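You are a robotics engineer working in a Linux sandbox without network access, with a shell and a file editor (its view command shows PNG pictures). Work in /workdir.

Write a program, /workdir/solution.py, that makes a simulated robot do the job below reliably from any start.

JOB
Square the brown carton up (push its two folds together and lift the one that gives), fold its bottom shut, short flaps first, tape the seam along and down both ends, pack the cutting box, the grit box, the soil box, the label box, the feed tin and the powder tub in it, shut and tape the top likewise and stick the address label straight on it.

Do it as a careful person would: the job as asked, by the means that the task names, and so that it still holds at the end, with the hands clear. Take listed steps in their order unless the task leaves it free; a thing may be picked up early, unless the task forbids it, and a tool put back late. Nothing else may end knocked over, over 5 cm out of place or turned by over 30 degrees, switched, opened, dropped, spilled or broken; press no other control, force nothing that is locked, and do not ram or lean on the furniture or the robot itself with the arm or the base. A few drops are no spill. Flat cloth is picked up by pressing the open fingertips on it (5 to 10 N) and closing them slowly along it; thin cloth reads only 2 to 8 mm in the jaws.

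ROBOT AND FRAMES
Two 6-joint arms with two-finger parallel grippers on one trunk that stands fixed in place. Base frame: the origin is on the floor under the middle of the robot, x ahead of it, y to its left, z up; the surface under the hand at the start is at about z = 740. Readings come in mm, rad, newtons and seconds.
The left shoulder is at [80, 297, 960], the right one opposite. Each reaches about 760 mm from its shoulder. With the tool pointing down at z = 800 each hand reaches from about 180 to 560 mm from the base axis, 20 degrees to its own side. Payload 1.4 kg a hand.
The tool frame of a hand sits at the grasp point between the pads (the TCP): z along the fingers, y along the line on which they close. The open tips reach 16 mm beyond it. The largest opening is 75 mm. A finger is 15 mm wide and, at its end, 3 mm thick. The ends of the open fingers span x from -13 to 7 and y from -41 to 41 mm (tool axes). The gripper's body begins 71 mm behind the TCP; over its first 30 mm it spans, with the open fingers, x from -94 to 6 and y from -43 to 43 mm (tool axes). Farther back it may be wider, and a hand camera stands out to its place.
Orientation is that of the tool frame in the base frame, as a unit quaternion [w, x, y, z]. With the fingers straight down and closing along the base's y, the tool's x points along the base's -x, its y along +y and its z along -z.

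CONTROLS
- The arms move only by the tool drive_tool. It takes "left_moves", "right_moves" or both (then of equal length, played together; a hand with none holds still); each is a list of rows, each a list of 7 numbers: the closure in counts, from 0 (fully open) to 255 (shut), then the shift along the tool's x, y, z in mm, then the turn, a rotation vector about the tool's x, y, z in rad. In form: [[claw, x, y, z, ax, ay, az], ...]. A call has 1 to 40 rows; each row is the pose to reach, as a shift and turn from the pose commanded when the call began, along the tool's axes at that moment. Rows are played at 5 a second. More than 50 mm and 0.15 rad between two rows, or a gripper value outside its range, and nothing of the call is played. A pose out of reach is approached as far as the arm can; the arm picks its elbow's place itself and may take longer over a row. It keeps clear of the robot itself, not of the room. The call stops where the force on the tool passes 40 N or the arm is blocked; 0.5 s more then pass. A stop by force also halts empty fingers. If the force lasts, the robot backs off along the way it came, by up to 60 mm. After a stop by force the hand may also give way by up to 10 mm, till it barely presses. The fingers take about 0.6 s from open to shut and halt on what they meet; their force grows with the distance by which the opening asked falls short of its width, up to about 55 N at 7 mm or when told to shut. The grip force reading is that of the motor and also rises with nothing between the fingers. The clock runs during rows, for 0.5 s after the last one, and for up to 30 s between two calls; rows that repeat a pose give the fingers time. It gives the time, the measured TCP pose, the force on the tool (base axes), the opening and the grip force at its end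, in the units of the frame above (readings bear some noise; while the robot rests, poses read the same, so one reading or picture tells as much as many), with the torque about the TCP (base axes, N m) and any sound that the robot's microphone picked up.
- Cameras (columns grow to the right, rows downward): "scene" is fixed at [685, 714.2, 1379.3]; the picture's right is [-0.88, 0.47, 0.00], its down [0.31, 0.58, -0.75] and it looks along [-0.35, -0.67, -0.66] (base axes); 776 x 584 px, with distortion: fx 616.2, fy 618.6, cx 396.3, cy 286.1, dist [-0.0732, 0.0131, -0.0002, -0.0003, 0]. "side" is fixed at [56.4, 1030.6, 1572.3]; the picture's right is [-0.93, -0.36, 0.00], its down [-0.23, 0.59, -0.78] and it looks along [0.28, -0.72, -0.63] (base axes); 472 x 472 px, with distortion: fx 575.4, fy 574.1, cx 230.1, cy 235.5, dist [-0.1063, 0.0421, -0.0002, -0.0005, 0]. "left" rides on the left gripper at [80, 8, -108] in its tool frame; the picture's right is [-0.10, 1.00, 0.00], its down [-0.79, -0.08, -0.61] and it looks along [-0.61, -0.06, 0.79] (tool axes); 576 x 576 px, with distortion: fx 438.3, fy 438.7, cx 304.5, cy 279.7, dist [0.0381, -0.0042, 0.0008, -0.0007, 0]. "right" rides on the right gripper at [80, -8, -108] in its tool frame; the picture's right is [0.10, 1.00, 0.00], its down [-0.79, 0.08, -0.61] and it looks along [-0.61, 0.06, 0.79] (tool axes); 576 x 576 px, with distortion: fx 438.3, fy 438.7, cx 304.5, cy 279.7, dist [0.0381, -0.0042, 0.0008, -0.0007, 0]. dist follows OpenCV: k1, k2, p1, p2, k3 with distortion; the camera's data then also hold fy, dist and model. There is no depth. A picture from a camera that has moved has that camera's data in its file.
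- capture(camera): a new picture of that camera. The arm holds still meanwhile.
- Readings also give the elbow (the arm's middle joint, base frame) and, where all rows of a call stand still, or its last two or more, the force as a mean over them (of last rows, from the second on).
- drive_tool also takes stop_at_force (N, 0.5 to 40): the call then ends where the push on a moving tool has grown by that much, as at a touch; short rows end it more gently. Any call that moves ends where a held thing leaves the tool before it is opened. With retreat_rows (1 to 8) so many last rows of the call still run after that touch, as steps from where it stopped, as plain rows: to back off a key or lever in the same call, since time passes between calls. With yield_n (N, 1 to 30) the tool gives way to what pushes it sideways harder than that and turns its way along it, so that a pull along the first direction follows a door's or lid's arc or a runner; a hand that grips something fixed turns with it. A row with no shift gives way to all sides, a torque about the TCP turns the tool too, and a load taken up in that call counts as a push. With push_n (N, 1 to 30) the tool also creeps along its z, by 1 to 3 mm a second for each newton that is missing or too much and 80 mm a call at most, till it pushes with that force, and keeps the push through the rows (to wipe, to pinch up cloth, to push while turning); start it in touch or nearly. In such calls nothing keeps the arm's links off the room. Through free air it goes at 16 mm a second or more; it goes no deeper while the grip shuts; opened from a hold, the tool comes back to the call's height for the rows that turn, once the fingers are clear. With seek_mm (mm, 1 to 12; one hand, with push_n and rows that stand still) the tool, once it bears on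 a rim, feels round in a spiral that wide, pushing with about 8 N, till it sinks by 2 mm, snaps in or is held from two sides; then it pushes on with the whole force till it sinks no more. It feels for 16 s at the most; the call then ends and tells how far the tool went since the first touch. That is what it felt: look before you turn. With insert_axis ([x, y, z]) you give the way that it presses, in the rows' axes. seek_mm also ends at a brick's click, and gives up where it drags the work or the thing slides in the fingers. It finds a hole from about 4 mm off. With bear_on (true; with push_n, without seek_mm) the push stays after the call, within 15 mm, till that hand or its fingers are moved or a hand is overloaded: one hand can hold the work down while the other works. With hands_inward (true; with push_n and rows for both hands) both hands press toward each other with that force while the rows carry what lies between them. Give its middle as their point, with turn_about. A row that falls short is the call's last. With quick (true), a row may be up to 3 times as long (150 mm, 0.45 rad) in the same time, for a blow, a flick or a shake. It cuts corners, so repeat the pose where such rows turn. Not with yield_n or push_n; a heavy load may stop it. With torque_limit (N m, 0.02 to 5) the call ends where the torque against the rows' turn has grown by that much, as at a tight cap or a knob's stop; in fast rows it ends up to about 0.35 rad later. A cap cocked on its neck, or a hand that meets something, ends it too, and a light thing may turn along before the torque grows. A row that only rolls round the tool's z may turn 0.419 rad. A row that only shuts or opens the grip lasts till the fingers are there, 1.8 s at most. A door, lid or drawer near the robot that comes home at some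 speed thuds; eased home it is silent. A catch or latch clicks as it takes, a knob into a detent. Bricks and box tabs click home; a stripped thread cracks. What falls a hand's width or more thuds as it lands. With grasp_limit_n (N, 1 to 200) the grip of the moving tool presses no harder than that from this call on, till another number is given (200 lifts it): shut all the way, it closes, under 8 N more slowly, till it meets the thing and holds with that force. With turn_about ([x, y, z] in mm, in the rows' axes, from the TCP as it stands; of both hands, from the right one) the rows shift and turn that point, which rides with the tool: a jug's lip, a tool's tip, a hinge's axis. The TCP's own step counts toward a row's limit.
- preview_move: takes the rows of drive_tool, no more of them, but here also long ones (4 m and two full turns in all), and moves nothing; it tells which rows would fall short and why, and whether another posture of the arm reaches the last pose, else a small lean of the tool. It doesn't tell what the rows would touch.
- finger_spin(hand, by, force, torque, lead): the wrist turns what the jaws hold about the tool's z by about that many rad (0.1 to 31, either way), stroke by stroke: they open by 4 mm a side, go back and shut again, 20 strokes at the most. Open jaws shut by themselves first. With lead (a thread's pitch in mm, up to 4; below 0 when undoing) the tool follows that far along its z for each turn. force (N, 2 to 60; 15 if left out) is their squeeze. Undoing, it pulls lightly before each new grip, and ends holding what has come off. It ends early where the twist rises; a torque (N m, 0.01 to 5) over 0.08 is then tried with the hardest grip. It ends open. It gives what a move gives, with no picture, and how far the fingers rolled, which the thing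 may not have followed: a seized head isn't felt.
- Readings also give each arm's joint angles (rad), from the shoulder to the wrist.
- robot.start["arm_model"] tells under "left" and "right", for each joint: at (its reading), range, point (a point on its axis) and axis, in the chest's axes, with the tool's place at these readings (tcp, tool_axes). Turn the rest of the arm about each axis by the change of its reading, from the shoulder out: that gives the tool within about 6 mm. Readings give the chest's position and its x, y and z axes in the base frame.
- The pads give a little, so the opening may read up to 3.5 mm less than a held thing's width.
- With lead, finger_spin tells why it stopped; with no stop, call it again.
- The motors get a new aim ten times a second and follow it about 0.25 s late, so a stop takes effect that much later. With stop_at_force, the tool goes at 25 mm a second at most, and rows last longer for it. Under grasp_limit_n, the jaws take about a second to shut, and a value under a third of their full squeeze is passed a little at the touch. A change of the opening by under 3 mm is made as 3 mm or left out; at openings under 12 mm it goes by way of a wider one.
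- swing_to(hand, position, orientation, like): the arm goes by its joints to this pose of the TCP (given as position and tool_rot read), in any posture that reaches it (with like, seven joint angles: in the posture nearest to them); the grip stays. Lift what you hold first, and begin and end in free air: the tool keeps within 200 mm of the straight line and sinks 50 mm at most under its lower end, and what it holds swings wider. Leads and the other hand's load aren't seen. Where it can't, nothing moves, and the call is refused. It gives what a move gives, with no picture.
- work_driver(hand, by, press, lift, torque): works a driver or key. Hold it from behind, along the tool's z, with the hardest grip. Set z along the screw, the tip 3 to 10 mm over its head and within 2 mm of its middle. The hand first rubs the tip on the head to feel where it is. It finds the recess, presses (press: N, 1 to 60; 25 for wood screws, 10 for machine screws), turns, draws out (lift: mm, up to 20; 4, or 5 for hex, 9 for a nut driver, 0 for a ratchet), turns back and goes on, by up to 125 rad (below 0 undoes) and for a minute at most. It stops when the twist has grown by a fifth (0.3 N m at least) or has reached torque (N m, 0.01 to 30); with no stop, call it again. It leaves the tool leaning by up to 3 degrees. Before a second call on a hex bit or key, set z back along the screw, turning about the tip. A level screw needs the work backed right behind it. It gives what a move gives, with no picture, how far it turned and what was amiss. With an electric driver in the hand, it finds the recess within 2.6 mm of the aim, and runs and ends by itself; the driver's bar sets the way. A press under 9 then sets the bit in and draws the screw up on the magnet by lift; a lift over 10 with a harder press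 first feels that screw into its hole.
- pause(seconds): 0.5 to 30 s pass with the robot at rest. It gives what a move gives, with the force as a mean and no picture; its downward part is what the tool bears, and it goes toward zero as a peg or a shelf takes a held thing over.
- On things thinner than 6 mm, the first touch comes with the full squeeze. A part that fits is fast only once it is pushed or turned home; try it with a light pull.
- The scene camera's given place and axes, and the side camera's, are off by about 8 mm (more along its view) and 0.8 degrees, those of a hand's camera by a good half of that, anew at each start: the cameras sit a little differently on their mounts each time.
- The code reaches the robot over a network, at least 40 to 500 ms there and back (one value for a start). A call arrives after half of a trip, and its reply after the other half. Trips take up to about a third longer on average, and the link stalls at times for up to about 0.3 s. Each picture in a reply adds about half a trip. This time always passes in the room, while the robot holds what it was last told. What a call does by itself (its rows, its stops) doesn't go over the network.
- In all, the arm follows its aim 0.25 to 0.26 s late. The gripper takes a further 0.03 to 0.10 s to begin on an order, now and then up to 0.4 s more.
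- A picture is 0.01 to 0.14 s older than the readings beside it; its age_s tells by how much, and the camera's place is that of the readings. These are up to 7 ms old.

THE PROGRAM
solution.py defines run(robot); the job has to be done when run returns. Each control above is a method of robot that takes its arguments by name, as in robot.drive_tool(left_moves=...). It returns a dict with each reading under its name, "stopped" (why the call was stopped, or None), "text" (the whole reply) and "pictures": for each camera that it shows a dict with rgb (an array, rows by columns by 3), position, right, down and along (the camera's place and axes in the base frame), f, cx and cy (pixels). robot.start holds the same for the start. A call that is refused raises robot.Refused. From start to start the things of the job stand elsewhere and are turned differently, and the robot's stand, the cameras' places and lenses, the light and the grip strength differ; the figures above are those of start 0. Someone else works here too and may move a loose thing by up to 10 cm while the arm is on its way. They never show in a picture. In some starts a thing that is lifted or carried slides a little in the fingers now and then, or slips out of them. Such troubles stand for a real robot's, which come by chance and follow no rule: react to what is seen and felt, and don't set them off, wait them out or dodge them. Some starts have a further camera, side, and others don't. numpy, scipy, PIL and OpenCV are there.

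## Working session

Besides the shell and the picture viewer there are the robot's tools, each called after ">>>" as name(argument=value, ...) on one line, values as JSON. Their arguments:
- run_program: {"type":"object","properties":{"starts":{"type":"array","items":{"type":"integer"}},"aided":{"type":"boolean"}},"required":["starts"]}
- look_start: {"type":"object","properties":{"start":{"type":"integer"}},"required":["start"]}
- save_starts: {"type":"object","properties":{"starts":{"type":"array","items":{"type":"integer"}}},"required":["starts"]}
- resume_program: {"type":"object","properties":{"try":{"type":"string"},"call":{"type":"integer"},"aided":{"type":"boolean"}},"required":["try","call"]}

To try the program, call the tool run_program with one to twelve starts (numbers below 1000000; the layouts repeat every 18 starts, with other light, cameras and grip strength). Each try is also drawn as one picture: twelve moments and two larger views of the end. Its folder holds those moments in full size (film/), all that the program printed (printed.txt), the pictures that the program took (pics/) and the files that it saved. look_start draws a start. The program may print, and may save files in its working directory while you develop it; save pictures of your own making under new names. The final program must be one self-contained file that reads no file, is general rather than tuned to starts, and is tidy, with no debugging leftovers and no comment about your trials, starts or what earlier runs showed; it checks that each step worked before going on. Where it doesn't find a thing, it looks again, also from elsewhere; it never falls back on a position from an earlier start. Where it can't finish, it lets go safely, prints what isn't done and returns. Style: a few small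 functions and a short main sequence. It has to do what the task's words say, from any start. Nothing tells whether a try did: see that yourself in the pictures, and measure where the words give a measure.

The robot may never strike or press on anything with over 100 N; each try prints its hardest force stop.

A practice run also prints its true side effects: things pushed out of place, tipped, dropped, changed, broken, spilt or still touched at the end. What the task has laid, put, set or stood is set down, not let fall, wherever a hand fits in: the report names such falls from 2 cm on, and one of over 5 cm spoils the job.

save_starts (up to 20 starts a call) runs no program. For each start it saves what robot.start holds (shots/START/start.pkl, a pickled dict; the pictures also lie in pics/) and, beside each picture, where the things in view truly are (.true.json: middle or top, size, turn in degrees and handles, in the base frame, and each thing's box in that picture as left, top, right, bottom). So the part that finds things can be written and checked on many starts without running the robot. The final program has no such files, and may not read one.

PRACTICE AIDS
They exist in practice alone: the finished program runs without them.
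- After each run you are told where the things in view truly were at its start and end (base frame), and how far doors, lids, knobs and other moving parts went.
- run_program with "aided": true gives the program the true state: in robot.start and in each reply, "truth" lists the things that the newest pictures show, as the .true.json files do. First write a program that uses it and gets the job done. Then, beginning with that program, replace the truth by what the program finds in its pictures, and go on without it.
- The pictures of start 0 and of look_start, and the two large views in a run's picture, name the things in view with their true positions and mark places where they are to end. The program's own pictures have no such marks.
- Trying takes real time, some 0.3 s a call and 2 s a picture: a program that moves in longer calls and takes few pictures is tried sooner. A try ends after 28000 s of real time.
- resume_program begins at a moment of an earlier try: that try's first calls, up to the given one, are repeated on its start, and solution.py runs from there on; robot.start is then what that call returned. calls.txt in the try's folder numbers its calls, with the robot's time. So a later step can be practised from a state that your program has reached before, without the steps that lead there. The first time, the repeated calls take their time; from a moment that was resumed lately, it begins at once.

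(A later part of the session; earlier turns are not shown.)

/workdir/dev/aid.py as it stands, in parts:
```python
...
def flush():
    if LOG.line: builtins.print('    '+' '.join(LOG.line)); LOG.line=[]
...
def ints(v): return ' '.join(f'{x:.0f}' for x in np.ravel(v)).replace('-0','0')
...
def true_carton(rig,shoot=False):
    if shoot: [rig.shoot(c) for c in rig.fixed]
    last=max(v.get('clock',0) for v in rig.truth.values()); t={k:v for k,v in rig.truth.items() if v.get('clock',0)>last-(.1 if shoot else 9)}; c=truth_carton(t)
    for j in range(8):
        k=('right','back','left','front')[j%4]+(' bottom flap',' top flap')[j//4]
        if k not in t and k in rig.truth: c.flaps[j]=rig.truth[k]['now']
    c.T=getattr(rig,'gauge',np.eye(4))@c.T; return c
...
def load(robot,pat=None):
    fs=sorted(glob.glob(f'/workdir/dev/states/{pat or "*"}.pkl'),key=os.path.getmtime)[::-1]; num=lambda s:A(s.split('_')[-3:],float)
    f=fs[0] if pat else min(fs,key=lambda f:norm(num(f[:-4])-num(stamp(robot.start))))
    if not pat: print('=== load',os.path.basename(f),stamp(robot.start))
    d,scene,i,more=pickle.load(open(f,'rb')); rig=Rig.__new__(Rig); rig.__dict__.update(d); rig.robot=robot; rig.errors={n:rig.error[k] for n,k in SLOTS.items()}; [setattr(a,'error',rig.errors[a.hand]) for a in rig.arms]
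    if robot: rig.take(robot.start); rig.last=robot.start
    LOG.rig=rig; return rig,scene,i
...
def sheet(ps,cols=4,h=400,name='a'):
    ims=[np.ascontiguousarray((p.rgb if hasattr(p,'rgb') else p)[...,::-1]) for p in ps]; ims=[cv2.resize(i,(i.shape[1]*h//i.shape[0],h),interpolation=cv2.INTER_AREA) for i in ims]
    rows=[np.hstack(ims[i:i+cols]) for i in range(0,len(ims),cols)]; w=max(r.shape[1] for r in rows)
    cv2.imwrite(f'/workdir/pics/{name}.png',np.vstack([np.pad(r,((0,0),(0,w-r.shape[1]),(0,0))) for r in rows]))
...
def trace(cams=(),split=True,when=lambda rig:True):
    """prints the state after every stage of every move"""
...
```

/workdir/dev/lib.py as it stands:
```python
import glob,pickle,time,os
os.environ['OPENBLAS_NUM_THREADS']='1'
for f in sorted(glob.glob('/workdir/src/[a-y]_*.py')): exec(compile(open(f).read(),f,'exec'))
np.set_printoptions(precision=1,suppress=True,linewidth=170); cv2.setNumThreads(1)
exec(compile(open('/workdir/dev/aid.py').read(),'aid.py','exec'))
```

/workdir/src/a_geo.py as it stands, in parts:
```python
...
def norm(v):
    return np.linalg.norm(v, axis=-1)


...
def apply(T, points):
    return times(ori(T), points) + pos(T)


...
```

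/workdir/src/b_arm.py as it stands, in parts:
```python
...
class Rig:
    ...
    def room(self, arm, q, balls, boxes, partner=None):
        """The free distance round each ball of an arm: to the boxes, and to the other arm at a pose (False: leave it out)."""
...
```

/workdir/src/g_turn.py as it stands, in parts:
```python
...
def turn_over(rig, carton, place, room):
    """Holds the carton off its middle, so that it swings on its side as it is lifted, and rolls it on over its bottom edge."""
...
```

>>> run_program(starts=[2,3,4,5,6,7], aided=true)

```text
start 2: the program ran to its end; ended at 390 s after 202 calls; force stops 1, the hardest at 43 N; side effects: none; picture: runs/098_start2/film.png
truly, at the start (base frame, mm): brown carton middle [325.0, -85.0, 742.0], turned -90.0 degrees; cutting box middle [264.0, 311.0, 760.0], turned -105.0 degrees; brown carton inside top [280.0, -85.0, 828.0], turned -90.0 degrees; grit box middle [262.0, 190.0, 759.0], turned -96.0 degrees; soil box middle [526.0, 287.0, 760.0], turned 19.0 degrees; label box middle [384.0, 205.0, 752.0], turned 173.0 degrees; feed tin middle [393.0, 319.0, 759.0], turned 40.0 degrees; powder tub middle [513.0, 77.0, 760.0], turned 65.0 degrees; address label middle [550.0, -310.0, 815.0], turned -90.0 degrees; brown carton left bottom flap middle [235.0, -50.0, 749.0], turned to 0.0 degrees (shut 90.0, open 0.0); brown carton left wall middle [325.0, -50.0, 749.0], turned to 2.0 degrees (shut 90.0, open 0.0); brown carton front bottom flap middle [231.0, -85.0, 742.0], turned to 0.0 degrees (shut 90.0, open 0.0); brown carton left top flap middle [415.0, -50.0, 749.0], turned to 0.0 degrees (shut 90.0, open 0.0); brown carton front top flap middle [419.0, -85.0, 742.0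], turned to 0.0 degrees (shut 90.0, open 0.0); brown carton back bottom flap middle [231.0, -255.0, 752.0], turned to 0.0 degrees (shut 90.0, open 0.0); brown carton back wall middle [325.0, -255.0, 752.0], turned to 178.0 degrees (shut 90.0, open 0.0)
truly, at the end (base frame, mm): brown carton middle [378.0, -121.0, 876.0], turned 4.0 degrees; cutting box middle [264.0, 311.0, 760.0], turned -105.0 degrees; brown carton inside top [372.0, -35.0, 921.0], turned 4.0 degrees; grit box middle [262.0, 190.0, 759.0], turned -96.0 degrees; soil box middle [526.0, 287.0, 760.0], turned 19.0 degrees; label box middle [384.0, 205.0, 752.0], turned 173.0 degrees; feed tin middle [393.0, 319.0, 759.0], turned 40.0 degrees; powder tub middle [513.0, 77.0, 760.0], turned 65.0 degrees; address label middle [550.0, -310.0, 815.0], turned -90.0 degrees; brown carton back wall middle [369.0, 52.0, 876.0], turned to 91.1 degrees (shut 90.0, open 0.0); brown carton back bottom flap middle [369.0, 51.0, 970.0], turned to 1.3 degrees (shut 90.0, open 0.0); brown carton back top flap middle [369.0, 50.0, 783.0], turned to 2.7 degrees (shut 90.0, open 0.0); brown carton left bottom flap middle [280.0, -42.0, 956.0], turned to 40.4 degrees (shut 90.0, open 0.0); brown carton left wall middle [252.0, -43.0, 876.0], turned to 88.9 degrees (shut 90.0, open 0.0); brown carton left top flap middle [251.0, -43.0, 787.0], turned to -1.1 degrees (shut 90.0, open 0.0); green tape gun middle [465.0, -399.0, 769.0], turned 140.0 degrees
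truly, parts that move: brown carton left bottom flap turns from 90 (shut) to 0 (open) degrees: 0 at the start, 0 to 85 on the way, 40.4 at the end; brown carton left wall turns from 90 (shut) to 0 (open) degrees: 2 at the start, 2 to 99.8 on the way, 88.9 at the end; brown carton front bottom flap turns from 90 (shut) to 0 (open) degrees: 0 at the start, -2.5 to 2.3 on the way, 2.3 at the end; brown carton left top flap turns from 90 (shut) to 0 (open) degrees: 0 at the start, -1.1 to 0 on the way, -1.1 at the end; brown carton front top flap turns from 90 (shut) to 0 (open) degrees: 0 at the start, -10.3 to 0.5 on the way, -10.3 at the end; brown carton back bottom flap turns from 90 (shut) to 0 (open) degrees: 0 at the start, 0 to 2.3 on the way, 1.3 at the end; brown carton back wall turns from 90 (shut) to 0 (open) degrees: 178 at the start, 45 to 178 on the way, 91.1 at the end; brown carton back top flap turns from 90 (shut) to 0 (open) degrees: 0 at the start, -0.1 to 5.6 on the way, 2.7 at the end

start 3: the program ran to its end; ended at 1017 s after 535 calls; force stops 0; side effects: none; picture: runs/098_start3/film.png
truly, at the start (base frame, mm): brown carton middle [363.0, -22.0, 742.0], turned -83.0 degrees; cutting box middle [454.0, 362.0, 760.0], turned -60.0 degrees; brown carton inside top [318.0, -27.0, 828.0], turned -83.0 degrees; grit box middle [364.0, 221.0, 759.0], turned 94.0 degrees; soil box middle [307.0, 348.0, 760.0], turned -125.0 degrees; label box middle [504.0, 251.0, 752.0], turned -174.0 degrees; feed tin middle [550.0, 342.0, 759.0], turned 15.0 degrees; powder tub middle [555.0, 182.0, 760.0], turned -164.0 degrees; address label middle [650.0, -217.0, 815.0], turned -112.0 degrees; brown carton left bottom flap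 middle [269.0, 2.0, 749.0], turned to 0.0 degrees (shut 90.0, open 0.0); brown carton front bottom flap middle [269.0, -33.0, 742.0], turned to 0.0 degrees (shut 90.0, open 0.0); brown carton left wall middle [358.0, 13.0, 749.0], turned to 2.0 degrees (shut 90.0, open 0.0); brown carton back bottom flap middle [290.0, -202.0, 752.0], turned to 0.0 degrees (shut 90.0, open 0.0); brown carton left top flap middle [448.0, 24.0, 749.0], turned to 0.0 degrees (shut 90.0, open 0.0); brown carton front top flap middle [456.0, -11.0, 742.0], turned to 0.0 degrees (shut 90.0, open 0.0); brown carton back wall middle [383.0, -191.0, 752.0], turned to 178.0 degrees (shut 90.0, open 0.0)
truly, at the end (base frame, mm): brown carton middle [485.0, 10.0, 792.0], turned -46.0 degrees; address label middle [650.0, -217.0, 815.0], turned -112.0 degrees; brown carton left top flap middle [367.0, 6.0, 839.0], turned to 90.0 degrees (shut 90.0, open 0.0); brown carton back top flap middle [390.0, -79.0, 843.0], turned to 90.2 degrees (shut 90.0, open 0.0); brown carton right top flap middle [478.0, -105.0, 839.0], turned to 90.0 degrees (shut 90.0, open 0.0); brown carton left wall middle [337.0, 37.0, 792.0], turned to 90.9 degrees (shut 90.0, open 0.0); brown carton front top flap middle [455.0, -20.0, 843.0], turned to 90.3 degrees (shut 90.0, open 0.0); brown carton back wall middle [359.0, -110.0, 792.0], turned to 89.1 degrees (shut 90.0, open 0.0); brown carton right wall middle [508.0, -137.0, 792.0], turned to 90.9 degrees (shut 90.0, open 0.0); green tape gun middle [476.0, -486.0, 769.0], turned 35.0 degrees; leaflet middle [718.0, 98.0, 873.0], turned -88.0 degrees; label feeder middle [674.0, -227.0, 777.0], turned -112.0 degrees
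truly, parts that move: brown carton left bottom flap turns from 90 (shut) to 0 (open) degrees: 0 at the start, 0 to 149.3 on the way, 89.7 at the end; brown carton front bottom flap turns from 90 (shut) to 0 (open) degrees: 0 at the start, -1.6 to 90.3 on the way, 90.2 at the end; brown carton left wall turns from 90 (shut) to 0 (open) degrees: 2 at the start, 2 to 99.9 on the way, 90.9 at the end; brown carton back bottom flap turns from 90 (shut) to 0 (open) degrees: 0 at the start, -0.7 to 90.3 on the way, 90 at the end; brown carton left top flap turns from 90 (shut) to 0 (open) degrees: 0 at the start, -1.5 to 125.7 on the way, 90 at the end; brown carton front top flap turns from 90 (shut) to 0 (open) degrees: 0 at the start, 0 to 90.3 on the way, 90.3 at the end; brown carton back wall turns from 90 (shut) to 0 (open) degrees: 178 at the start, 45 to 178 on the way, 89.1 at the end; brown carton back top flap turns from 90 (shut) to 0 (open) degrees: 0 at the start, -0.1 to 90.3 on the way, 90.2 at the end

start 4: the program ran to its end; ended at 460 s after 242 calls; force stops 0; side effects: pk carton left is still touched; picture: runs/098_start4/film.png
truly, at the start (base frame, mm): brown carton middle [427.0, -56.0, 742.0], turned -83.0 degrees; cutting box middle [509.0, 241.0, 760.0], turned 22.0 degrees; brown carton inside top [383.0, -62.0, 828.0], turned -83.0 degrees; grit box middle [430.0, 145.0, 759.0], turned 157.0 degrees; soil box middle [635.0, 305.0, 760.0], turned -121.0 degrees; label box middle [516.0, 332.0, 752.0], turned -4.0 degrees; feed tin middle [683.0, 80.0, 759.0], turned 33.0 degrees; powder tub middle [594.0, 162.0, 760.0], turned 90.0 degrees; address label middle [814.0, -263.0, 815.0], turned -83.0 degrees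; brown carton left bottom flap middle [333.0, -33.0, 749.0], turned to 0.0 degrees (shut 90.0, open 0.0); brown carton front bottom flap middle [334.0, -68.0, 742.0], turned to 0.0 degrees (shut 90.0, open 0.0); brown carton left wall middle [422.0, -21.0, 749.0], turned to 2.0 degrees (shut 90.0, open 0.0); brown carton back bottom flap middle [356.0, -237.0, 752.0], turned to 0.0 degrees (shut 90.0, open 0.0); brown carton right bottom flap middle [364.0, -271.0, 745.0], turned to -0.0 degrees (shut 90.0, open 0.0); brown carton back wall middle [449.0, -225.0, 752.0], turned to 178.0 degrees (shut 90.0, open 0.0); brown carton left top flap middle [512.0, -10.0, 749.0], turned to 0.0 degrees (shut 90.0, open 0.0)
truly, at the end (base frame, mm): brown carton middle [353.0, -230.0, 747.0], turned 1.0 degrees; cutting box middle [509.0, 241.0, 760.0], turned 22.0 degrees; grit box middle [402.0, 159.0, 759.0], turned -180.0 degrees; soil box middle [635.0, 305.0, 760.0], turned -121.0 degrees; label box middle [516.0, 332.0, 752.0], turned -4.0 degrees; feed tin middle [683.0, 80.0, 759.0], turned 33.0 degrees; powder tub middle [594.0, 162.0, 760.0], turned 90.0 degrees; address label middle [814.0, -263.0, 815.0], turned -83.0 degrees; brown carton back wall middle [261.0, -230.0, 895.0], turned to 92.3 degrees (shut 90.0, open 0.0); brown carton back bottom flap middle [280.0, -310.0, 869.0], turned to 47.9 degrees (shut 90.0, open 0.0); brown carton back top flap middle [261.0, -137.0, 894.0], turned to 1.2 degrees (shut 90.0, open 0.0); brown carton right wall middle [408.0, -229.0, 889.0], turned to 87.7 degrees (shut 90.0, open 0.0); brown carton right bottom flap middle [372.0, -273.0, 867.0], turned to 94.0 degrees (shut 90.0, open 0.0); brown carton right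 top flap middle [407.0, -139.0, 888.0], turned to 0.0 degrees (shut 90.0, open 0.0); brown carton left bottom flap middle [243.0, -279.0, 776.0], turned to 89.4 degrees (shut 90.0, open 0.0); brown carton front bottom flap middle [334.0, -308.0, 776.0], turned to 51.8 degrees (shut 90.0, open 0.0)
truly, parts that move: brown carton left bottom flap turns from 90 (shut) to 0 (open) degrees: 0 at the start, 0 to 151.2 on the way, 89.4 at the end; brown carton front bottom flap turns from 90 (shut) to 0 (open) degrees: 0 at the start, -2.3 to 90.4 on the way, 51.8 at the end; brown carton left wall turns from 90 (shut) to 0 (open) degrees: 2 at the start, 2 to 99.1 on the way, 90.5 at the end; brown carton back bottom flap turns from 90 (shut) to 0 (open) degrees: 0 at the start, -1.6 to 90.4 on the way, 47.9 at the end; brown carton right bottom flap turns from 90 (shut) to 0 (open) degrees: -0 at the start, -0 to 159.7 on the way, 94 at the end; brown carton back wall turns from 90 (shut) to 0 (open) degrees: 178 at the start, 45 to 178 on the way, 92.3 at the end; brown carton left top flap turns from 90 (shut) to 0 (open) degrees: 0 at the start, 0 to 1.2 on the way, 1.2 at the end; brown carton right wall turns from 90 (shut) to 0 (open) degrees: 2 at the start, 2 to 135 on the way, 87.7 at the end

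start 5: the program ran to its end; ended at 590 s after 293 calls; force stops 1, the hardest at 40 N; side effects: none; picture: runs/098_start5/film.png
truly, at the start (base frame, mm): brown carton middle [450.0, -51.0, 742.0], turned -115.0 degrees; cutting box middle [375.0, 316.0, 760.0], turned -102.0 degrees; brown carton inside top [410.0, -32.0, 828.0], turned -115.0 degrees; grit box middle [418.0, 154.0, 759.0], turned 144.0 degrees; soil box middle [567.0, 254.0, 760.0], turned 174.0 degrees; label box middle [483.0, 375.0, 752.0], turned -17.0 degrees; feed tin middle [619.0, 29.0, 759.0], turned 3.0 degrees; powder tub middle [556.0, 147.0, 760.0], turned 39.0 degrees; address label middle [745.0, -257.0, 815.0], turned -80.0 degrees; brown carton back bottom flap middle [293.0, -165.0, 752.0], turned to 0.0 degrees (shut 90.0, open 0.0); brown carton front bottom flap middle [365.0, -11.0, 742.0], turned to 0.0 degrees (shut 90.0, open 0.0); brown carton right bottom flap middle [282.0, -198.0, 745.0], turned to -0.0 degrees (shut 90.0, open 0.0); brown carton left bottom flap middle [384.0, 19.0, 749.0], turned to 0.0 degrees (shut 90.0, open 0.0); brown carton back wall middle [378.0, -205.0, 752.0], turned to 178.0 degrees (shut 90.0, open 0.0); brown carton right wall middle [363.0, -237.0, 745.0], turned to 2.0 degrees (shut 90.0, open 0.0); brown carton left wall middle [465.0, -19.0, 749.0], turned to 2.0 degrees (shut 90.0, open 0.0)
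truly, at the end (base frame, mm): brown carton middle [486.0, 9.0, 915.0], turned -32.0 degrees; cutting box middle [375.0, 316.0, 760.0], turned -102.0 degrees; brown carton inside top [509.0, 47.0, 829.0], turned -32.0 degrees; grit box middle [418.0, 154.0, 759.0], turned 144.0 degrees; soil box middle [567.0, 254.0, 760.0], turned 174.0 degrees; label box middle [483.0, 375.0, 752.0], turned -17.0 degrees; feed tin middle [452.0, 242.0, 759.0], turned 63.0 degrees; powder tub middle [556.0, 147.0, 760.0], turned 39.0 degrees; address label middle [745.0, -257.0, 815.0], turned -80.0 degrees; brown carton front top flap middle [435.0, -70.0, 915.0], turned to 0.9 degrees (shut 90.0, open 0.0); brown carton left top flap middle [332.0, 0.0, 828.0], turned to 1.0 degrees (shut 90.0, open 0.0); brown carton left wall middle [380.0, 76.0, 829.0], turned to 92.1 degrees (shut 90.0, open 0.0); brown carton left bottom flap middle [441.0, 92.0, 827.0], turned to 90.0 degrees (shut 90.0, open 0.0); brown carton front bottom flap middle [513.0, 52.0, 872.0], turned to 90.2 degrees (shut 90.0, open 0.0); brown carton right top flap middle [537.0, -130.0, 829.0], turned to 1.3 degrees (shut 90.0, open 0.0); brown carton back top flap middle [430.0, -67.0, 742.0], turned to 0.8 degrees (shut 90.0, open 0.0)
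truly, parts that move: brown carton back bottom flap turns from 90 (shut) to 0 (open) degrees: 0 at the start, -6.6 to 90.4 on the way, 90.2 at the end; brown carton front bottom flap turns from 90 (shut) to 0 (open) degrees: 0 at the start, -9.9 to 90.4 on the way, 90.2 at the end; brown carton right bottom flap turns from 90 (shut) to 0 (open) degrees: -0 at the start, -0 to 153.2 on the way, 90 at the end; brown carton left bottom flap turns from 90 (shut) to 0 (open) degrees: 0 at the start, 0 to 153.6 on the way, 90 at the end; brown carton back wall turns from 90 (shut) to 0 (open) degrees: 178 at the start, 45 to 178 on the way, 87.9 at the end; brown carton right wall turns from 90 (shut) to 0 (open) degrees: 2 at the start, 2 to 135 on the way, 92.1 at the end; brown carton left wall turns from 90 (shut) to 0 (open) degrees: 2 at the start, 2 to 97.4 on the way, 92.1 at the end; brown carton back top flap turns from 90 (shut) to 0 (open) degrees: 0 at the start, 0 to 0.8 on the way, 0.8 at the end

start 6: the program ran to its end; ended at 427 s after 213 calls; force stops 0; side effects: none; picture: runs/098_start6/film.png
truly, at the start (base frame, mm): brown carton middle [325.0, 15.0, 742.0], turned -90.0 degrees; cutting box middle [208.0, 409.0, 760.0], turned 83.0 degrees; brown carton inside top [280.0, 15.0, 828.0], turned -90.0 degrees; grit box middle [230.0, 225.0, 759.0], turned 0.0 degrees; soil box middle [389.0, 348.0, 760.0], turned 179.0 degrees; label box middle [424.0, 193.0, 752.0], turned 152.0 degrees; feed tin middle [524.0, 159.0, 759.0], turned 12.0 degrees; powder tub middle [535.0, 385.0, 760.0], turned 158.0 degrees; address label middle [550.0, -210.0, 815.0], turned -90.0 degrees; brown carton left bottom flap middle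 [235.0, 50.0, 749.0], turned to 0.0 degrees (shut 90.0, open 0.0); brown carton left wall middle [325.0, 50.0, 749.0], turned to 2.0 degrees (shut 90.0, open 0.0); brown carton front bottom flap middle [231.0, 15.0, 742.0], turned to 0.0 degrees (shut 90.0, open 0.0); brown carton left top flap middle [415.0, 50.0, 749.0], turned to 0.0 degrees (shut 90.0, open 0.0); brown carton front top flap middle [419.0, 15.0, 742.0], turned to 0.0 degrees (shut 90.0, open 0.0); brown carton back bottom flap middle [231.0, -155.0, 752.0], turned to 0.0 degrees (shut 90.0, open 0.0); brown carton back wall middle [325.0, -155.0, 752.0], turned to 178.0 degrees (shut 90.0, open 0.0)
truly, at the end (base frame, mm): brown carton middle [351.0, -182.0, 876.0], turned -6.0 degrees; cutting box middle [208.0, 409.0, 760.0], turned 83.0 degrees; brown carton inside top [360.0, -96.0, 921.0], turned -6.0 degrees; grit box middle [230.0, 225.0, 759.0], turned 0.0 degrees; soil box middle [389.0, 348.0, 760.0], turned 179.0 degrees; label box middle [424.0, 193.0, 752.0], turned 152.0 degrees; feed tin middle [524.0, 159.0, 759.0], turned 12.0 degrees; powder tub middle [535.0, 385.0, 760.0], turned 158.0 degrees; address label middle [550.0, -210.0, 815.0], turned -90.0 degrees; brown carton back bottom flap middle [373.0, -11.0, 970.0], turned to 1.2 degrees (shut 90.0, open 0.0); brown carton back wall middle [373.0, -10.0, 876.0], turned to 91.6 degrees (shut 90.0, open 0.0); brown carton left bottom flap middle [268.0, -87.0, 957.0], turned to 39.1 degrees (shut 90.0, open 0.0); brown carton front bottom flap middle [351.0, -181.0, 970.0], turned to 1.1 degrees (shut 90.0, open 0.0); brown carton right bottom flap middle [479.0, -108.0, 966.0], turned to 5.2 degrees (shut 90.0, open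 0.0); brown carton back top flap middle [372.0, -15.0, 783.0], turned to 6.3 degrees (shut 90.0, open 0.0); brown carton left wall middle [241.0, -84.0, 876.0], turned to 88.4 degrees (shut 90.0, open 0.0)
truly, parts that move: brown carton left bottom flap turns from 90 (shut) to 0 (open) degrees: 0 at the start, 0 to 56.1 on the way, 39.1 at the end; brown carton left wall turns from 90 (shut) to 0 (open) degrees: 2 at the start, 2 to 100.8 on the way, 88.4 at the end; brown carton front bottom flap turns from 90 (shut) to 0 (open) degrees: 0 at the start, -1.5 to 2.3 on the way, 1.1 at the end; brown carton left top flap turns from 90 (shut) to 0 (open) degrees: 0 at the start, 0 to 0 on the way, 0 at the end; brown carton front top flap turns from 90 (shut) to 0 (open) degrees: 0 at the start, -11.7 to 1.1 on the way, -1.4 at the end; brown carton back bottom flap turns from 90 (shut) to 0 (open) degrees: 0 at the start, 0 to 2.4 on the way, 1.2 at the end; brown carton back wall turns from 90 (shut) to 0 (open) degrees: 178 at the start, 45 to 178 on the way, 91.6 at the end; brown carton right bottom flap turns from 90 (shut) to 0 (open) degrees: -0 at the start, -0 to 18.2 on the way, 5.2 at the end

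start 7: the program ran to its end; ended at 319 s after 170 calls; force stops 0; side effects: none; picture: runs/098_start7/film.png
truly, at the start (base frame, mm): brown carton middle [433.0, 44.0, 742.0], turned -104.0 degrees; cutting box middle [296.0, 263.0, 760.0], turned 123.0 degrees; brown carton inside top [390.0, 55.0, 828.0], turned -104.0 degrees; grit box middle [475.0, 398.0, 759.0], turned -86.0 degrees; soil box middle [392.0, 247.0, 760.0], turned 89.0 degrees; label box middle [250.0, 163.0, 752.0], turned 169.0 degrees; feed tin middle [603.0, 365.0, 759.0], turned 42.0 degrees; powder tub middle [500.0, 240.0, 760.0], turned -151.0 degrees; address label middle [625.0, -250.0, 815.0], turned -87.0 degrees; brown carton back bottom flap middle [302.0, -98.0, 752.0], turned to 0.0 degrees (shut 90.0, open 0.0); brown carton front bottom flap middle [342.0, 67.0, 742.0], turned to 0.0 degrees (shut 90.0, open 0.0); brown carton back wall middle [393.0, -121.0, 752.0], turned to 178.0 degrees (shut 90.0, open 0.0); brown carton left bottom flap middle [354.0, 100.0, 749.0], turned to 0.0 degrees (shut 90.0, open 0.0); brown carton left wall middle [442.0, 79.0, 749.0], turned to 2.0 degrees (shut 90.0, open 0.0); brown carton back top flap middle [484.0, -143.0, 752.0], turned to 0.0 degrees (shut 90.0, open 0.0); brown carton front top flap middle [525.0, 22.0, 742.0], turned to 0.0 degrees (shut 90.0, open 0.0)
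truly, at the end (base frame, mm): brown carton middle [300.0, -179.0, 876.0], turned -7.0 degrees; cutting box middle [296.0, 263.0, 760.0], turned 123.0 degrees; brown carton inside top [311.0, -93.0, 921.0], turned -7.0 degrees; grit box middle [475.0, 398.0, 759.0], turned -86.0 degrees; soil box middle [392.0, 247.0, 760.0], turned 89.0 degrees; label box middle [250.0, 163.0, 752.0], turned 169.0 degrees; feed tin middle [603.0, 365.0, 759.0], turned 42.0 degrees; powder tub middle [500.0, 240.0, 760.0], turned -151.0 degrees; address label middle [625.0, -250.0, 815.0], turned -87.0 degrees; brown carton front bottom flap middle [300.0, -180.0, 970.0], turned to -2.0 degrees (shut 90.0, open 0.0); brown carton left bottom flap middle [227.0, -89.0, 965.0], turned to 11.8 degrees (shut 90.0, open 0.0); brown carton back bottom flap middle [378.0, -24.0, 970.0], turned to 0.8 degrees (shut 90.0, open 0.0); brown carton right bottom flap middle [460.0, -117.0, 966.0], turned to 1.0 degrees (shut 90.0, open 0.0); brown carton left wall middle [219.0, -85.0, 876.0], turned to 69.9 degrees (shut 90.0, open 0.0); brown carton back wall middle [379.0, -24.0, 876.0], turned to 110.1 degrees (shut 90.0, open 0.0); brown carton right wall middle [460.0, -117.0, 876.0], turned to 69.9 degrees (shut 90.0, open 0.0)
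truly, parts that move: brown carton back bottom flap turns from 90 (shut) to 0 (open) degrees: 0 at the start, 0 to 2.1 on the way, 0.8 at the end; brown carton front bottom flap turns from 90 (shut) to 0 (open) degrees: 0 at the start, -2 to 1.7 on the way, -2 at the end; brown carton back wall turns from 90 (shut) to 0 (open) degrees: 178 at the start, 45 to 178 on the way, 110.1 at the end; brown carton left bottom flap turns from 90 (shut) to 0 (open) degrees: 0 at the start, 0 to 29.3 on the way, 11.8 at the end; brown carton left wall turns from 90 (shut) to 0 (open) degrees: 2 at the start, 2 to 135 on the way, 69.9 at the end; brown carton back top flap turns from 90 (shut) to 0 (open) degrees: 0 at the start, 0 to 0.2 on the way, 0.2 at the end; brown carton front top flap turns from 90 (shut) to 0 (open) degrees: 0 at the start, 0 to 0.1 on the way, 0.1 at the end; brown carton right bottom flap turns from 90 (shut) to 0 (open) degrees: -0 at the start, -0 to 5.4 on the way, 1 at the end
```

```bash
cd /workdir; cat dev/log*.txt | cut -c1-330
```

```text
  c55 at 403 -126 h65 k2 | guess 27 11 0 r25 | seen 0 0 0 r0 k0 q82/26
=== 05-1048 cams ['scene', 'side'] y-574 worst 2 near 283
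0 make_room @56
    gun:1(1) [tape gu 73 e0 -2 1 q19/3] feedl>:6 [feed ti 76 e2 -4 0 q31/1]
1 square_up @89
    c95
  c104 at 397 -143 h73 k2 | guess 5 5 -1 r8 | seen 0 -1 -1 r0 k0 q77/4
    tip:24 [ahead 2 2] [ahead 34 -12] [ahead 62 -28]
  c124 at 402 -130 h72 k2 | guess -4 -13 -1 r1 | seen 0 -1 -1 r0 k0 q76/4
    c133 tip:34 [ahead 2 3] [ahead 34 2] [ahead 62 6] [ahead 88 2] [ahead 100 0]
  c162 at 393 -144 h76 k88 f[0 0 0 0 0 0 0 0] | guess 6 8 0 r2 | seen 1 -2 0 r0 k-0 q75/4
2 stand_on_end @163
  c185 at 416 -73 h141 k84 f[1 1 11 1 0 0 1 1] | guess -4 13 0 r3 | seen 3 1 0 r0 k0 f[2 1 2 3] q75/4
3 fold_in @186
    tip:7 tip:5 tip:7 c206(412 -66 h143 k88 f99 -1 98 -1)
4 seal @207
    c223(417 -70 h143 k92 f92 90 93 90) [wall 7] <246 rip, rip> [wall -2 11] <257 stopped in row 5 (left hand): the force on the tool passed its limit at 40 N (the readings are from after the [([7.0, -2.0, 0.0], '-22 65 27 71 -38 18')]> <259 snap>
  c270 at 408 -68 h142 k92 f[92 90 92 90 0 0 1 1] | guess 11 -2 0 r2 | seen 2 -1 0 r0 k-0 f[-2 0 -2 0] q75/4
    [tape 99 99 99 99 99 99 95 99]
5 turn_upright @273
    tip:9
  c293 at 471 13 h148 k92 f[90 90 90 90 1 1 1 1] | guess -59 -73 -36 r90 | seen -44 -70 0 r180 k-4 q72/4
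FAILED 293 Failed('the carton does not come upright')
  end @293 sim 589 real 439 cpu 64 mem 566
  c55 at 376 -104 h97 k2 | guess 54 -11 0 r7 | seen 0 0 0 r0 k0 q88/26
=== 03-515 cams ['scene', 'side'] y725 worst 1 near 256
0 make_room @56
    gun:0(0) [tape gu 71 e0 3 1 q27/3]
1 square_up @72
    c78 c87 [ahead 2 2] [ahead 34 0] [ahead 62 6] [ahead 88 0] [ahead 100 -1]
  c114 at 372 -138 h102 k88 f[0 0 0 0 0 0 0 0] | guess 3 0 0 r8 | seen 1 -3 0 r0 k-1 q79/4
2 stand_on_end @115
    pinch:45
  c138 at 424 -77 h139 k89 f[1 1 17 0 0 0 0 0] | guess -12 17 0 r1 | seen 0 1 0 r0 k0 f[-1 2 -16 0] q77/4
3 fold_in @139
    tip:6 tip:6
  c159 at 416 -65 h139 k88 f[95 -1 94 -2 0 0 0 0] | guess 9 -11 0 r1 | seen 1 0 0 r0 k0 f[-4 -1 -1 1] q79/4
4 seal @160
    c176(423 -68 h139 k92 f92 90 91 90) [tape gu 178 e-3 -2 0 q48/1] [wall -1] <197 rip, rip> [wall 0 14] <208 snap> c222 [tape 99 99 99 99 99 99 99 99]
5 turn_upright @225
    tip:7
  c244 at 417 -49 h137 k92 f[90 90 90 90 0 1 0 1] | guess -5 -11 0 r1 | seen 1 0 0 r0 k0 f[0 1 1 1] q84/4
6 pack @245
    [powder  248 e3 0 0 q30/1] c268 label:6 c292 c315 soill:8 c340 cuttl:13 c363 gritl:13 c376 gritl>:19 c396 gritl:14 c420
7 fold_in @421
    tip:4 tip:5 tip:4 tip:5 c441(420 -54 h139 k92 f74 0 75 0)
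8 seal @442
    tip:15 c465(424 -47 h135 k91 f90 90 90 84) [tape gu 467 e-3 -2 1 q47/1] [wall 0] <483 right hand out of reach, approached as far as the arm can: row 5 (row 5: the arm would meet the other arm; sho[([5.0, -3.0, 3.0], '24 -3 131 -26 10 -22')]> <483 the left forearm leant on something, up to 5 N[]> <485 left hand out of reach, 
FAILED 535 Failed('the tape is not seen')
  end @535 sim 1016 real 723 cpu 91 mem 578
  c55 at 434 -139 h97 k2 | guess -4 24 0 r7 | seen 0 0 0 r0 k0 q88/26
=== 04-2274 cams ['scene', 'side'] y-630 worst 2 near 314
0 make_room @56
    gun:1(3) [tape gu 58 e7 2 1 q34/1] [tape gu 73 e5 5 1 q20/3] gritl>:4 [grit bo 76 e2 -3 -1 q45/1]
1 square_up @87
    c93 tip:5 [ahead 2 3] [ahead 34 1] [ahead 62 0] [ahead 88 0] [ahead 100 -1] c122(432 -135 h96 k88)
2 stand_on_end @123
  c146 at 427 -71 h139 k86 f[1 0 15 1 0 0 0 0] | guess -5 11 0 r1 | seen 3 1 0 r0 k0 f[2 0 2 2] q80/4
3 fold_in @147
    tip:11 tip:11
  c167 at 421 -64 h139 k88 f[95 -2 94 -2 0 0 0 0] | guess 9 -6 0 r0 | seen 2 0 0 r0 k-0 f[3 0 -2 1] q83/4
4 seal @168
    c183(428 -68 h140 k92 f95 90 92 90) [wall 9] [wall -4 12]
  c230 at 302 -229 h1 k88 f[94 48 89 52 0 1 0 0] | guess 127 162 55 r112 | seen 1 84 55 r109 k2 f[-4 42 1 38] q12/4
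  c236 at 302 -229 h1 k88 f[94 48 89 52 0 1 1 0] | guess 127 162 55 r112 | seen 8 71 55 r108 k5 f[-4 42 1 38] q12/8
  c242 at 302 -229 h1 k88 f[94 48 89 52 0 1 1 0] | guess 127 162 55 r112 | seen 1 87 55 r109 k1 f[-4 42 1 38] q11/12
FAILED 242 Failed('the carton is not seen')
  end @242 sim 460 real 369 cpu 53 mem 560
  c61 at 318 -68 h90 k2 | guess 112 -47 0 r0 | seen 0 0 0 r0 k0 q84/26
=== 06-665 cams ['scene', 'side'] y822 worst 2 near 173
0 make_room @62
    gun:0(0) [tape gu 64 e4 2 1 q44/1] [tape gu 80 e1 4 1 q27/3]
1 square_up @81
    c87
  c96 at 332 -125 h90 k2 | guess 4 -3 -1 r4 | seen 0 -1 -1 r0 k0 q79/4
    [ahead 2 1] [ahead 34 -1] [ahead 62 4] [ahead 88 1] [ahead 100 0] c125(329 -145 h90 k88)
2 stand_on_end @126
    pinch:37
  c148 at 410 -24 h142 k90 f[1 0 18 1 0 0 0 0] | guess -18 14 0 r0 | seen 1 1 0 r0 k0 f[0 1 -15 1] q72/4
3 fold_in @149
    c165(390 -10 h142 k90 f1 0 18 1) tip:5 tip:6 tip:5 tip:6
  c186 at 328 41 h144 k87 f[5 0 39 -1 0 0 0 0] | guess 63 -50 0 r2 | seen 1 -1 0 r0 k0 f[107 -1 54 1] q72/4
4 seal @187
    <199 stopped in row 22 (left hand): the arm was blocked (hand on something outside); the commanded pose is now the [([2.0, 0.0, 2.0], '-24 -14 132 4 -13 38')]>
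  c205 at 354 -94 h174 k88 f[5 1 39 1 0 6 0 0] | guess -24 134 0 r30 | seen 7 96 0 r0 k5 f[85 89 51 89] q17/3
  c209 at 354 -94 h174 k88 f[5 1 39 1 0 6 0 0] | guess -24 134 0 r30 | seen 8 103 0 r6 k2 f[85 89 51 89] q19/6
  c213 at 354 -94 h174 k88 f[5 1 39 1 0 6 0 0] | guess -24 134 0 r30 | seen -8 144 0 r53 k-7 f[85 89 51 89] q18/9
FAILED 213 Failed('the carton is not seen')
  end @213 sim 426 real 326 cpu 58 mem 572
  c55 at 325 -171 h90 k2 | guess 105 56 0 r0 | seen 0 0 0 r0 k0 q85/26
=== 02-4418 cams ['scene', 'side'] y-686 worst 2 near 193
0 make_room @56
    gun:0(0) [tape gu 58 e8 1 1 q42/1] [tape gu 71 e6 2 1 q24/3]
1 square_up @72
    c78 [ahead 2 1] [ahead 34 -1] [ahead 62 6] [ahead 88 1] [ahead 100 0] c106(324 -143 h88 k88)
2 stand_on_end @107
    pinch:35 c129(395 -66 h139 k86 f1 0 21 1)
3 fold_in @130
    tip:5 tip:7 tip:5
  c148 at 334 -12 h142 k86 f[7 0 40 -1 0 0 0 0] | guess 63 -56 0 r3 | seen 2 -1 0 r0 k0 f[102 0 50 3] q63/4
4 seal @149
    <157 stopped in row 2 (right hand): the force on the tool passed its limit at 43 N (the readings are from after the[([0.0, -0.0, 3.0], '25 10 104 62 62 -16')]>
  c164 at 374 -36 h4 k89 f[7 1 40 -1 0 3 -1 0] | guess -38 23 0 r42 | seen 3 -2 0 r1 k-0 f[83 89 50 91] q44/3
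    [grip tape gun 0/23] [tape gu 179 e44 -11 -1 q24/3] [grip tape gun 0/23] [tape gu 193 e42 -9 0 q25/3] [tape gu 195 e5 2 0 q41/1] <196 right hand out of reach, approached as far as the arm can: row 1 (row 1: joint 6 at its end (1 is at the shoul[([-1.0, -1.0, 1.0], '-50 36 98 38 13 117')]> <201 thud> <201 stopped in row 17 (r
FAILED 202 Slipped('something slipped out of the right hand')
  end @202 sim 390 real 299 cpu 47 mem 576
  c55 at 420 -37 h76 k2 | guess 10 -78 0 r14 | seen 0 0 0 r0 k0 q90/26
=== 07-7001 cams ['scene', 'side'] y537 worst 1 near 209
0 make_room @56
    gun:0(0) [tape gu 58 e4 -1 1 q42/1]
1 square_up @74
    c80 c89 [ahead 2 2] [ahead 34 -2] [ahead 62 0] [ahead 88 -1] [ahead 100 -1]
  c118 at 396 -146 h81 k88 f[0 0 0 0 0 0 0 0] | guess 11 9 0 r1 | seen 1 -4 0 r0 k-1 q73/4
2 stand_on_end @119
  c142 at 427 -75 h138 k89 f[1 1 14 1 0 0 0 0] | guess -15 15 0 r0 | seen 2 -1 0 r0 k-0 f[1 0 -9 1] q74/4
3 fold_in @143
  c158 at 346 -100 h173 k70 f[1 1 12 -2 0 0 0 0] | guess 66 40 0 r35 | seen 8 23 0 r12 k13 f[1 0 -7 4] q36/4
  c164 at 346 -100 h173 k70 f[1 1 12 -2 0 0 0 0] | guess 66 40 0 r35 | seen 10 28 0 r15 k16 f[1 0 -7 4] q31/8
  c170 at 346 -100 h173 k70 f[1 1 12 -2 0 0 0 0] | guess 66 40 0 r35 | seen 11 29 0 r15 k16 f[1 0 -7 4] q32/12
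FAILED 170 Failed('the carton is not seen')
  end @170 sim 319 real 260 cpu 46 mem 576
```

```bash
cd /workdir; grep -h "tip:15 c465" dev/log* | cut -c330-1500; cat > dev/exp.py <<'E'
from lib import *
import lib
def run(robot):
    rig,scene,i=load(robot)
    _b=lib.brief
    def b(s,tag,*arms):
        t=true_carton(s); F=scene.spot; _b(s,f'x{(inv(F)@t.T)[0,3]:.0f} z{t.T[2,3]-740:.0f} tilt{np.degrees(np.arctan2((inv(F)@t.T)[0,2],t.T[2,2])):.0f} '+' '.join(ints(apply(inv(t.T),apply(a.T,TIP))) +';' for a in arms),*arms)
    lib.brief=b
    trace(['scene'],when=lambda r:norm(r.left.force)>3)
    turn_over(rig,scene.carton,scene.spot,scene.room())
    flush(); sheet(rig.shots,cols=5,h=260)
E
rm -f dev/log* pics/a.png
```

```text
 approached as far as the arm can: row 6 (row 6: the arm would meet the other arm; shor[([3.0, 2.0, 4.0], '-44 36 82 41 -11 38')]> <491 snap, rip, rip> [wall -2 13] <502 snap> c515(424 -47 h135 k91 f90 90 90 90) [tape 99 00 99 99 99 99 99 99] [tape 99 00 99 99 99 99 99 99] [tape 99 00 99 99 99 99 99 99] [tape 99 00 99 99 99 99 99 99]
```

>>> resume_program(try="098_start5", call=273, aided=true)

```text
start 5: the program ran to its end; ended at 588 s after 42 calls; force stops 1, the hardest at 40 N; side effects: none; picture: runs/099_start5/film.png
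truly, at the start (base frame, mm): brown carton middle [450.0, -51.0, 742.0], turned -115.0 degrees; cutting box middle [375.0, 316.0, 760.0], turned -102.0 degrees; brown carton inside top [410.0, -32.0, 828.0], turned -115.0 degrees; grit box middle [418.0, 154.0, 759.0], turned 144.0 degrees; soil box middle [567.0, 254.0, 760.0], turned 174.0 degrees; label box middle [483.0, 375.0, 752.0], turned -17.0 degrees; feed tin middle [619.0, 29.0, 759.0], turned 3.0 degrees; powder tub middle [556.0, 147.0, 760.0], turned 39.0 degrees; address label middle [745.0, -257.0, 815.0], turned -80.0 degrees; brown carton back bottom flap middle [293.0, -165.0, 752.0], turned to 0.0 degrees (shut 90.0, open 0.0); brown carton front bottom flap middle [365.0, -11.0, 742.0], turned to 0.0 degrees (shut 90.0, open 0.0); brown carton right bottom flap middle [282.0, -198.0, 745.0], turned to -0.0 degrees (shut 90.0, open 0.0); brown carton left bottom flap middle [384.0, 19.0, 749.0], turned to 0.0 degrees (shut 90.0, open 0.0); brown carton back wall middle [378.0, -205.0, 752.0], turned to 178.0 degrees (shut 90.0, open 0.0); brown carton right wall middle [363.0, -237.0, 745.0], turned to 2.0 degrees (shut 90.0, open 0.0); brown carton left wall middle [465.0, -19.0, 749.0], turned to 2.0 degrees (shut 90.0, open 0.0)
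truly, at the end (base frame, mm): brown carton middle [479.0, 0.0, 915.0], turned -33.0 degrees; cutting box middle [375.0, 316.0, 760.0], turned -102.0 degrees; brown carton inside top [504.0, 37.0, 829.0], turned -33.0 degrees; grit box middle [418.0, 154.0, 759.0], turned 144.0 degrees; soil box middle [567.0, 254.0, 760.0], turned 174.0 degrees; label box middle [483.0, 375.0, 752.0], turned -17.0 degrees; feed tin middle [452.0, 242.0, 759.0], turned 63.0 degrees; powder tub middle [556.0, 147.0, 760.0], turned 39.0 degrees; address label middle [745.0, -257.0, 815.0], turned -80.0 degrees; brown carton left wall middle [375.0, 69.0, 829.0], turned to 92.1 degrees (shut 90.0, open 0.0); brown carton right wall middle [578.0, -65.0, 828.0], turned to 92.1 degrees (shut 90.0, open 0.0); brown carton right top flap middle [528.0, -140.0, 829.0], turned to 1.2 degrees (shut 90.0, open 0.0); brown carton left bottom flap middle [437.0, 84.0, 827.0], turned to 90.0 degrees (shut 90.0, open 0.0); brown carton left top flap middle [326.0, -7.0, 828.0], turned to 1.0 degrees (shut 90.0, open 0.0); brown carton front top flap middle [428.0, -78.0, 915.0], turned to 1.0 degrees (shut 90.0, open 0.0); brown carton front bottom flap middle [507.0, 42.0, 872.0], turned to 90.2 degrees (shut 90.0, open 0.0)
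truly, parts that move: brown carton back bottom flap turns from 90 (shut) to 0 (open) degrees: 0 at the start, -6.6 to 90.4 on the way, 90.2 at the end; brown carton front bottom flap turns from 90 (shut) to 0 (open) degrees: 0 at the start, -9.9 to 90.4 on the way, 90.2 at the end; brown carton right bottom flap turns from 90 (shut) to 0 (open) degrees: -0 at the start, -0 to 153.2 on the way, 90 at the end; brown carton left bottom flap turns from 90 (shut) to 0 (open) degrees: 0 at the start, 0 to 153.6 on the way, 90 at the end; brown carton back wall turns from 90 (shut) to 0 (open) degrees: 178 at the start, 45 to 178 on the way, 87.9 at the end; brown carton right wall turns from 90 (shut) to 0 (open) degrees: 2 at the start, 2 to 135 on the way, 92.1 at the end; brown carton left wall turns from 90 (shut) to 0 (open) degrees: 2 at the start, 2 to 97.4 on the way, 92.1 at the end; brown carton back top flap turns from 90 (shut) to 0 (open) degrees: 0 at the start, 0 to 0.8 on the way, 0.8 at the end
```

```bash
cd /workdir; cat dev/log*.txt | cut -c1-330
```

```text
=== load 05-1048_5_273_550.80_290.9_500.2.pkl 550.80_290.8_500.2
    tip:9
x6 z164 tilt28 -118 -62 -22; 129 -48 -19; [283] l 275 -38 915 e-5 -12 32 r5 F-12 6 -3 w0 | r 488 -164 907 e7 19 12 r4 F11 -7 -2 w0
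x-23 z169 tilt81 -118 -54 3; 130 -46 -5; [287] l 288 -18 963 e-6 -13 33 r5 F-12 7 -3 w0 | r 498 -150 953 e6 16 13 r4 F10 -6 -4 w0
x-12 z134 tilt70 -122 -42 4; 127 -36 -1; [291] l 287 0 909 e-10 2 8 r2 F-9 5 3 w0 | r 492 -142 914 e-2 21 2 r3 F6 -5 0 w0
x27 z139 tilt71 -123 -40 14; 128 -34 10; [295] l 317 42 907 e-9 9 1 r3 F-10 6 -3 w0 | r 520 -104 929 e-4 23 11 r4 F2 -4 0 w0
x79 z111 tilt118 -120 -68 -17; 131 -59 -20; [299] l 361 81 910 e-11 -7 18 r3 F-15 8 0 w0 | r 574 -51 922 e4 23 19 r4 F5 -8 0 w0
x82 z102 tilt117 -119 -66 -18; 130 -59 -20; [303] l 376 64 908 e4 -22 55 r10 F-14 10 8 w0 | r 591 -61 904 e24 18 39 r8 F14 -8 2 w0
x77 z100 tilt111 -120 -26 -12; 129 -40 -14; [307] l 364 46 869 e2 -28 56 r11 F-13 8 8 w0 | r 584 -70 883 e30 23 58 r10 F11 -8 5 w0
x86 z92 tilt98 -136 8 -5; 128 -18 -15; [311] l 351 74 827 e-11 -1 13 r2 F0 1 2 w0 | r 569 -75 851 e15 17 26 r5 F0 0 0 w0
x82 z88 tilt90 -158 -23 6; 153 -49 -11; [315] l 337 95 851 e-6 4 13 r1 F1 -1 -1 w0 | r 586 -91 877 e14 19 28 r4 F-9 2 1 w0
```

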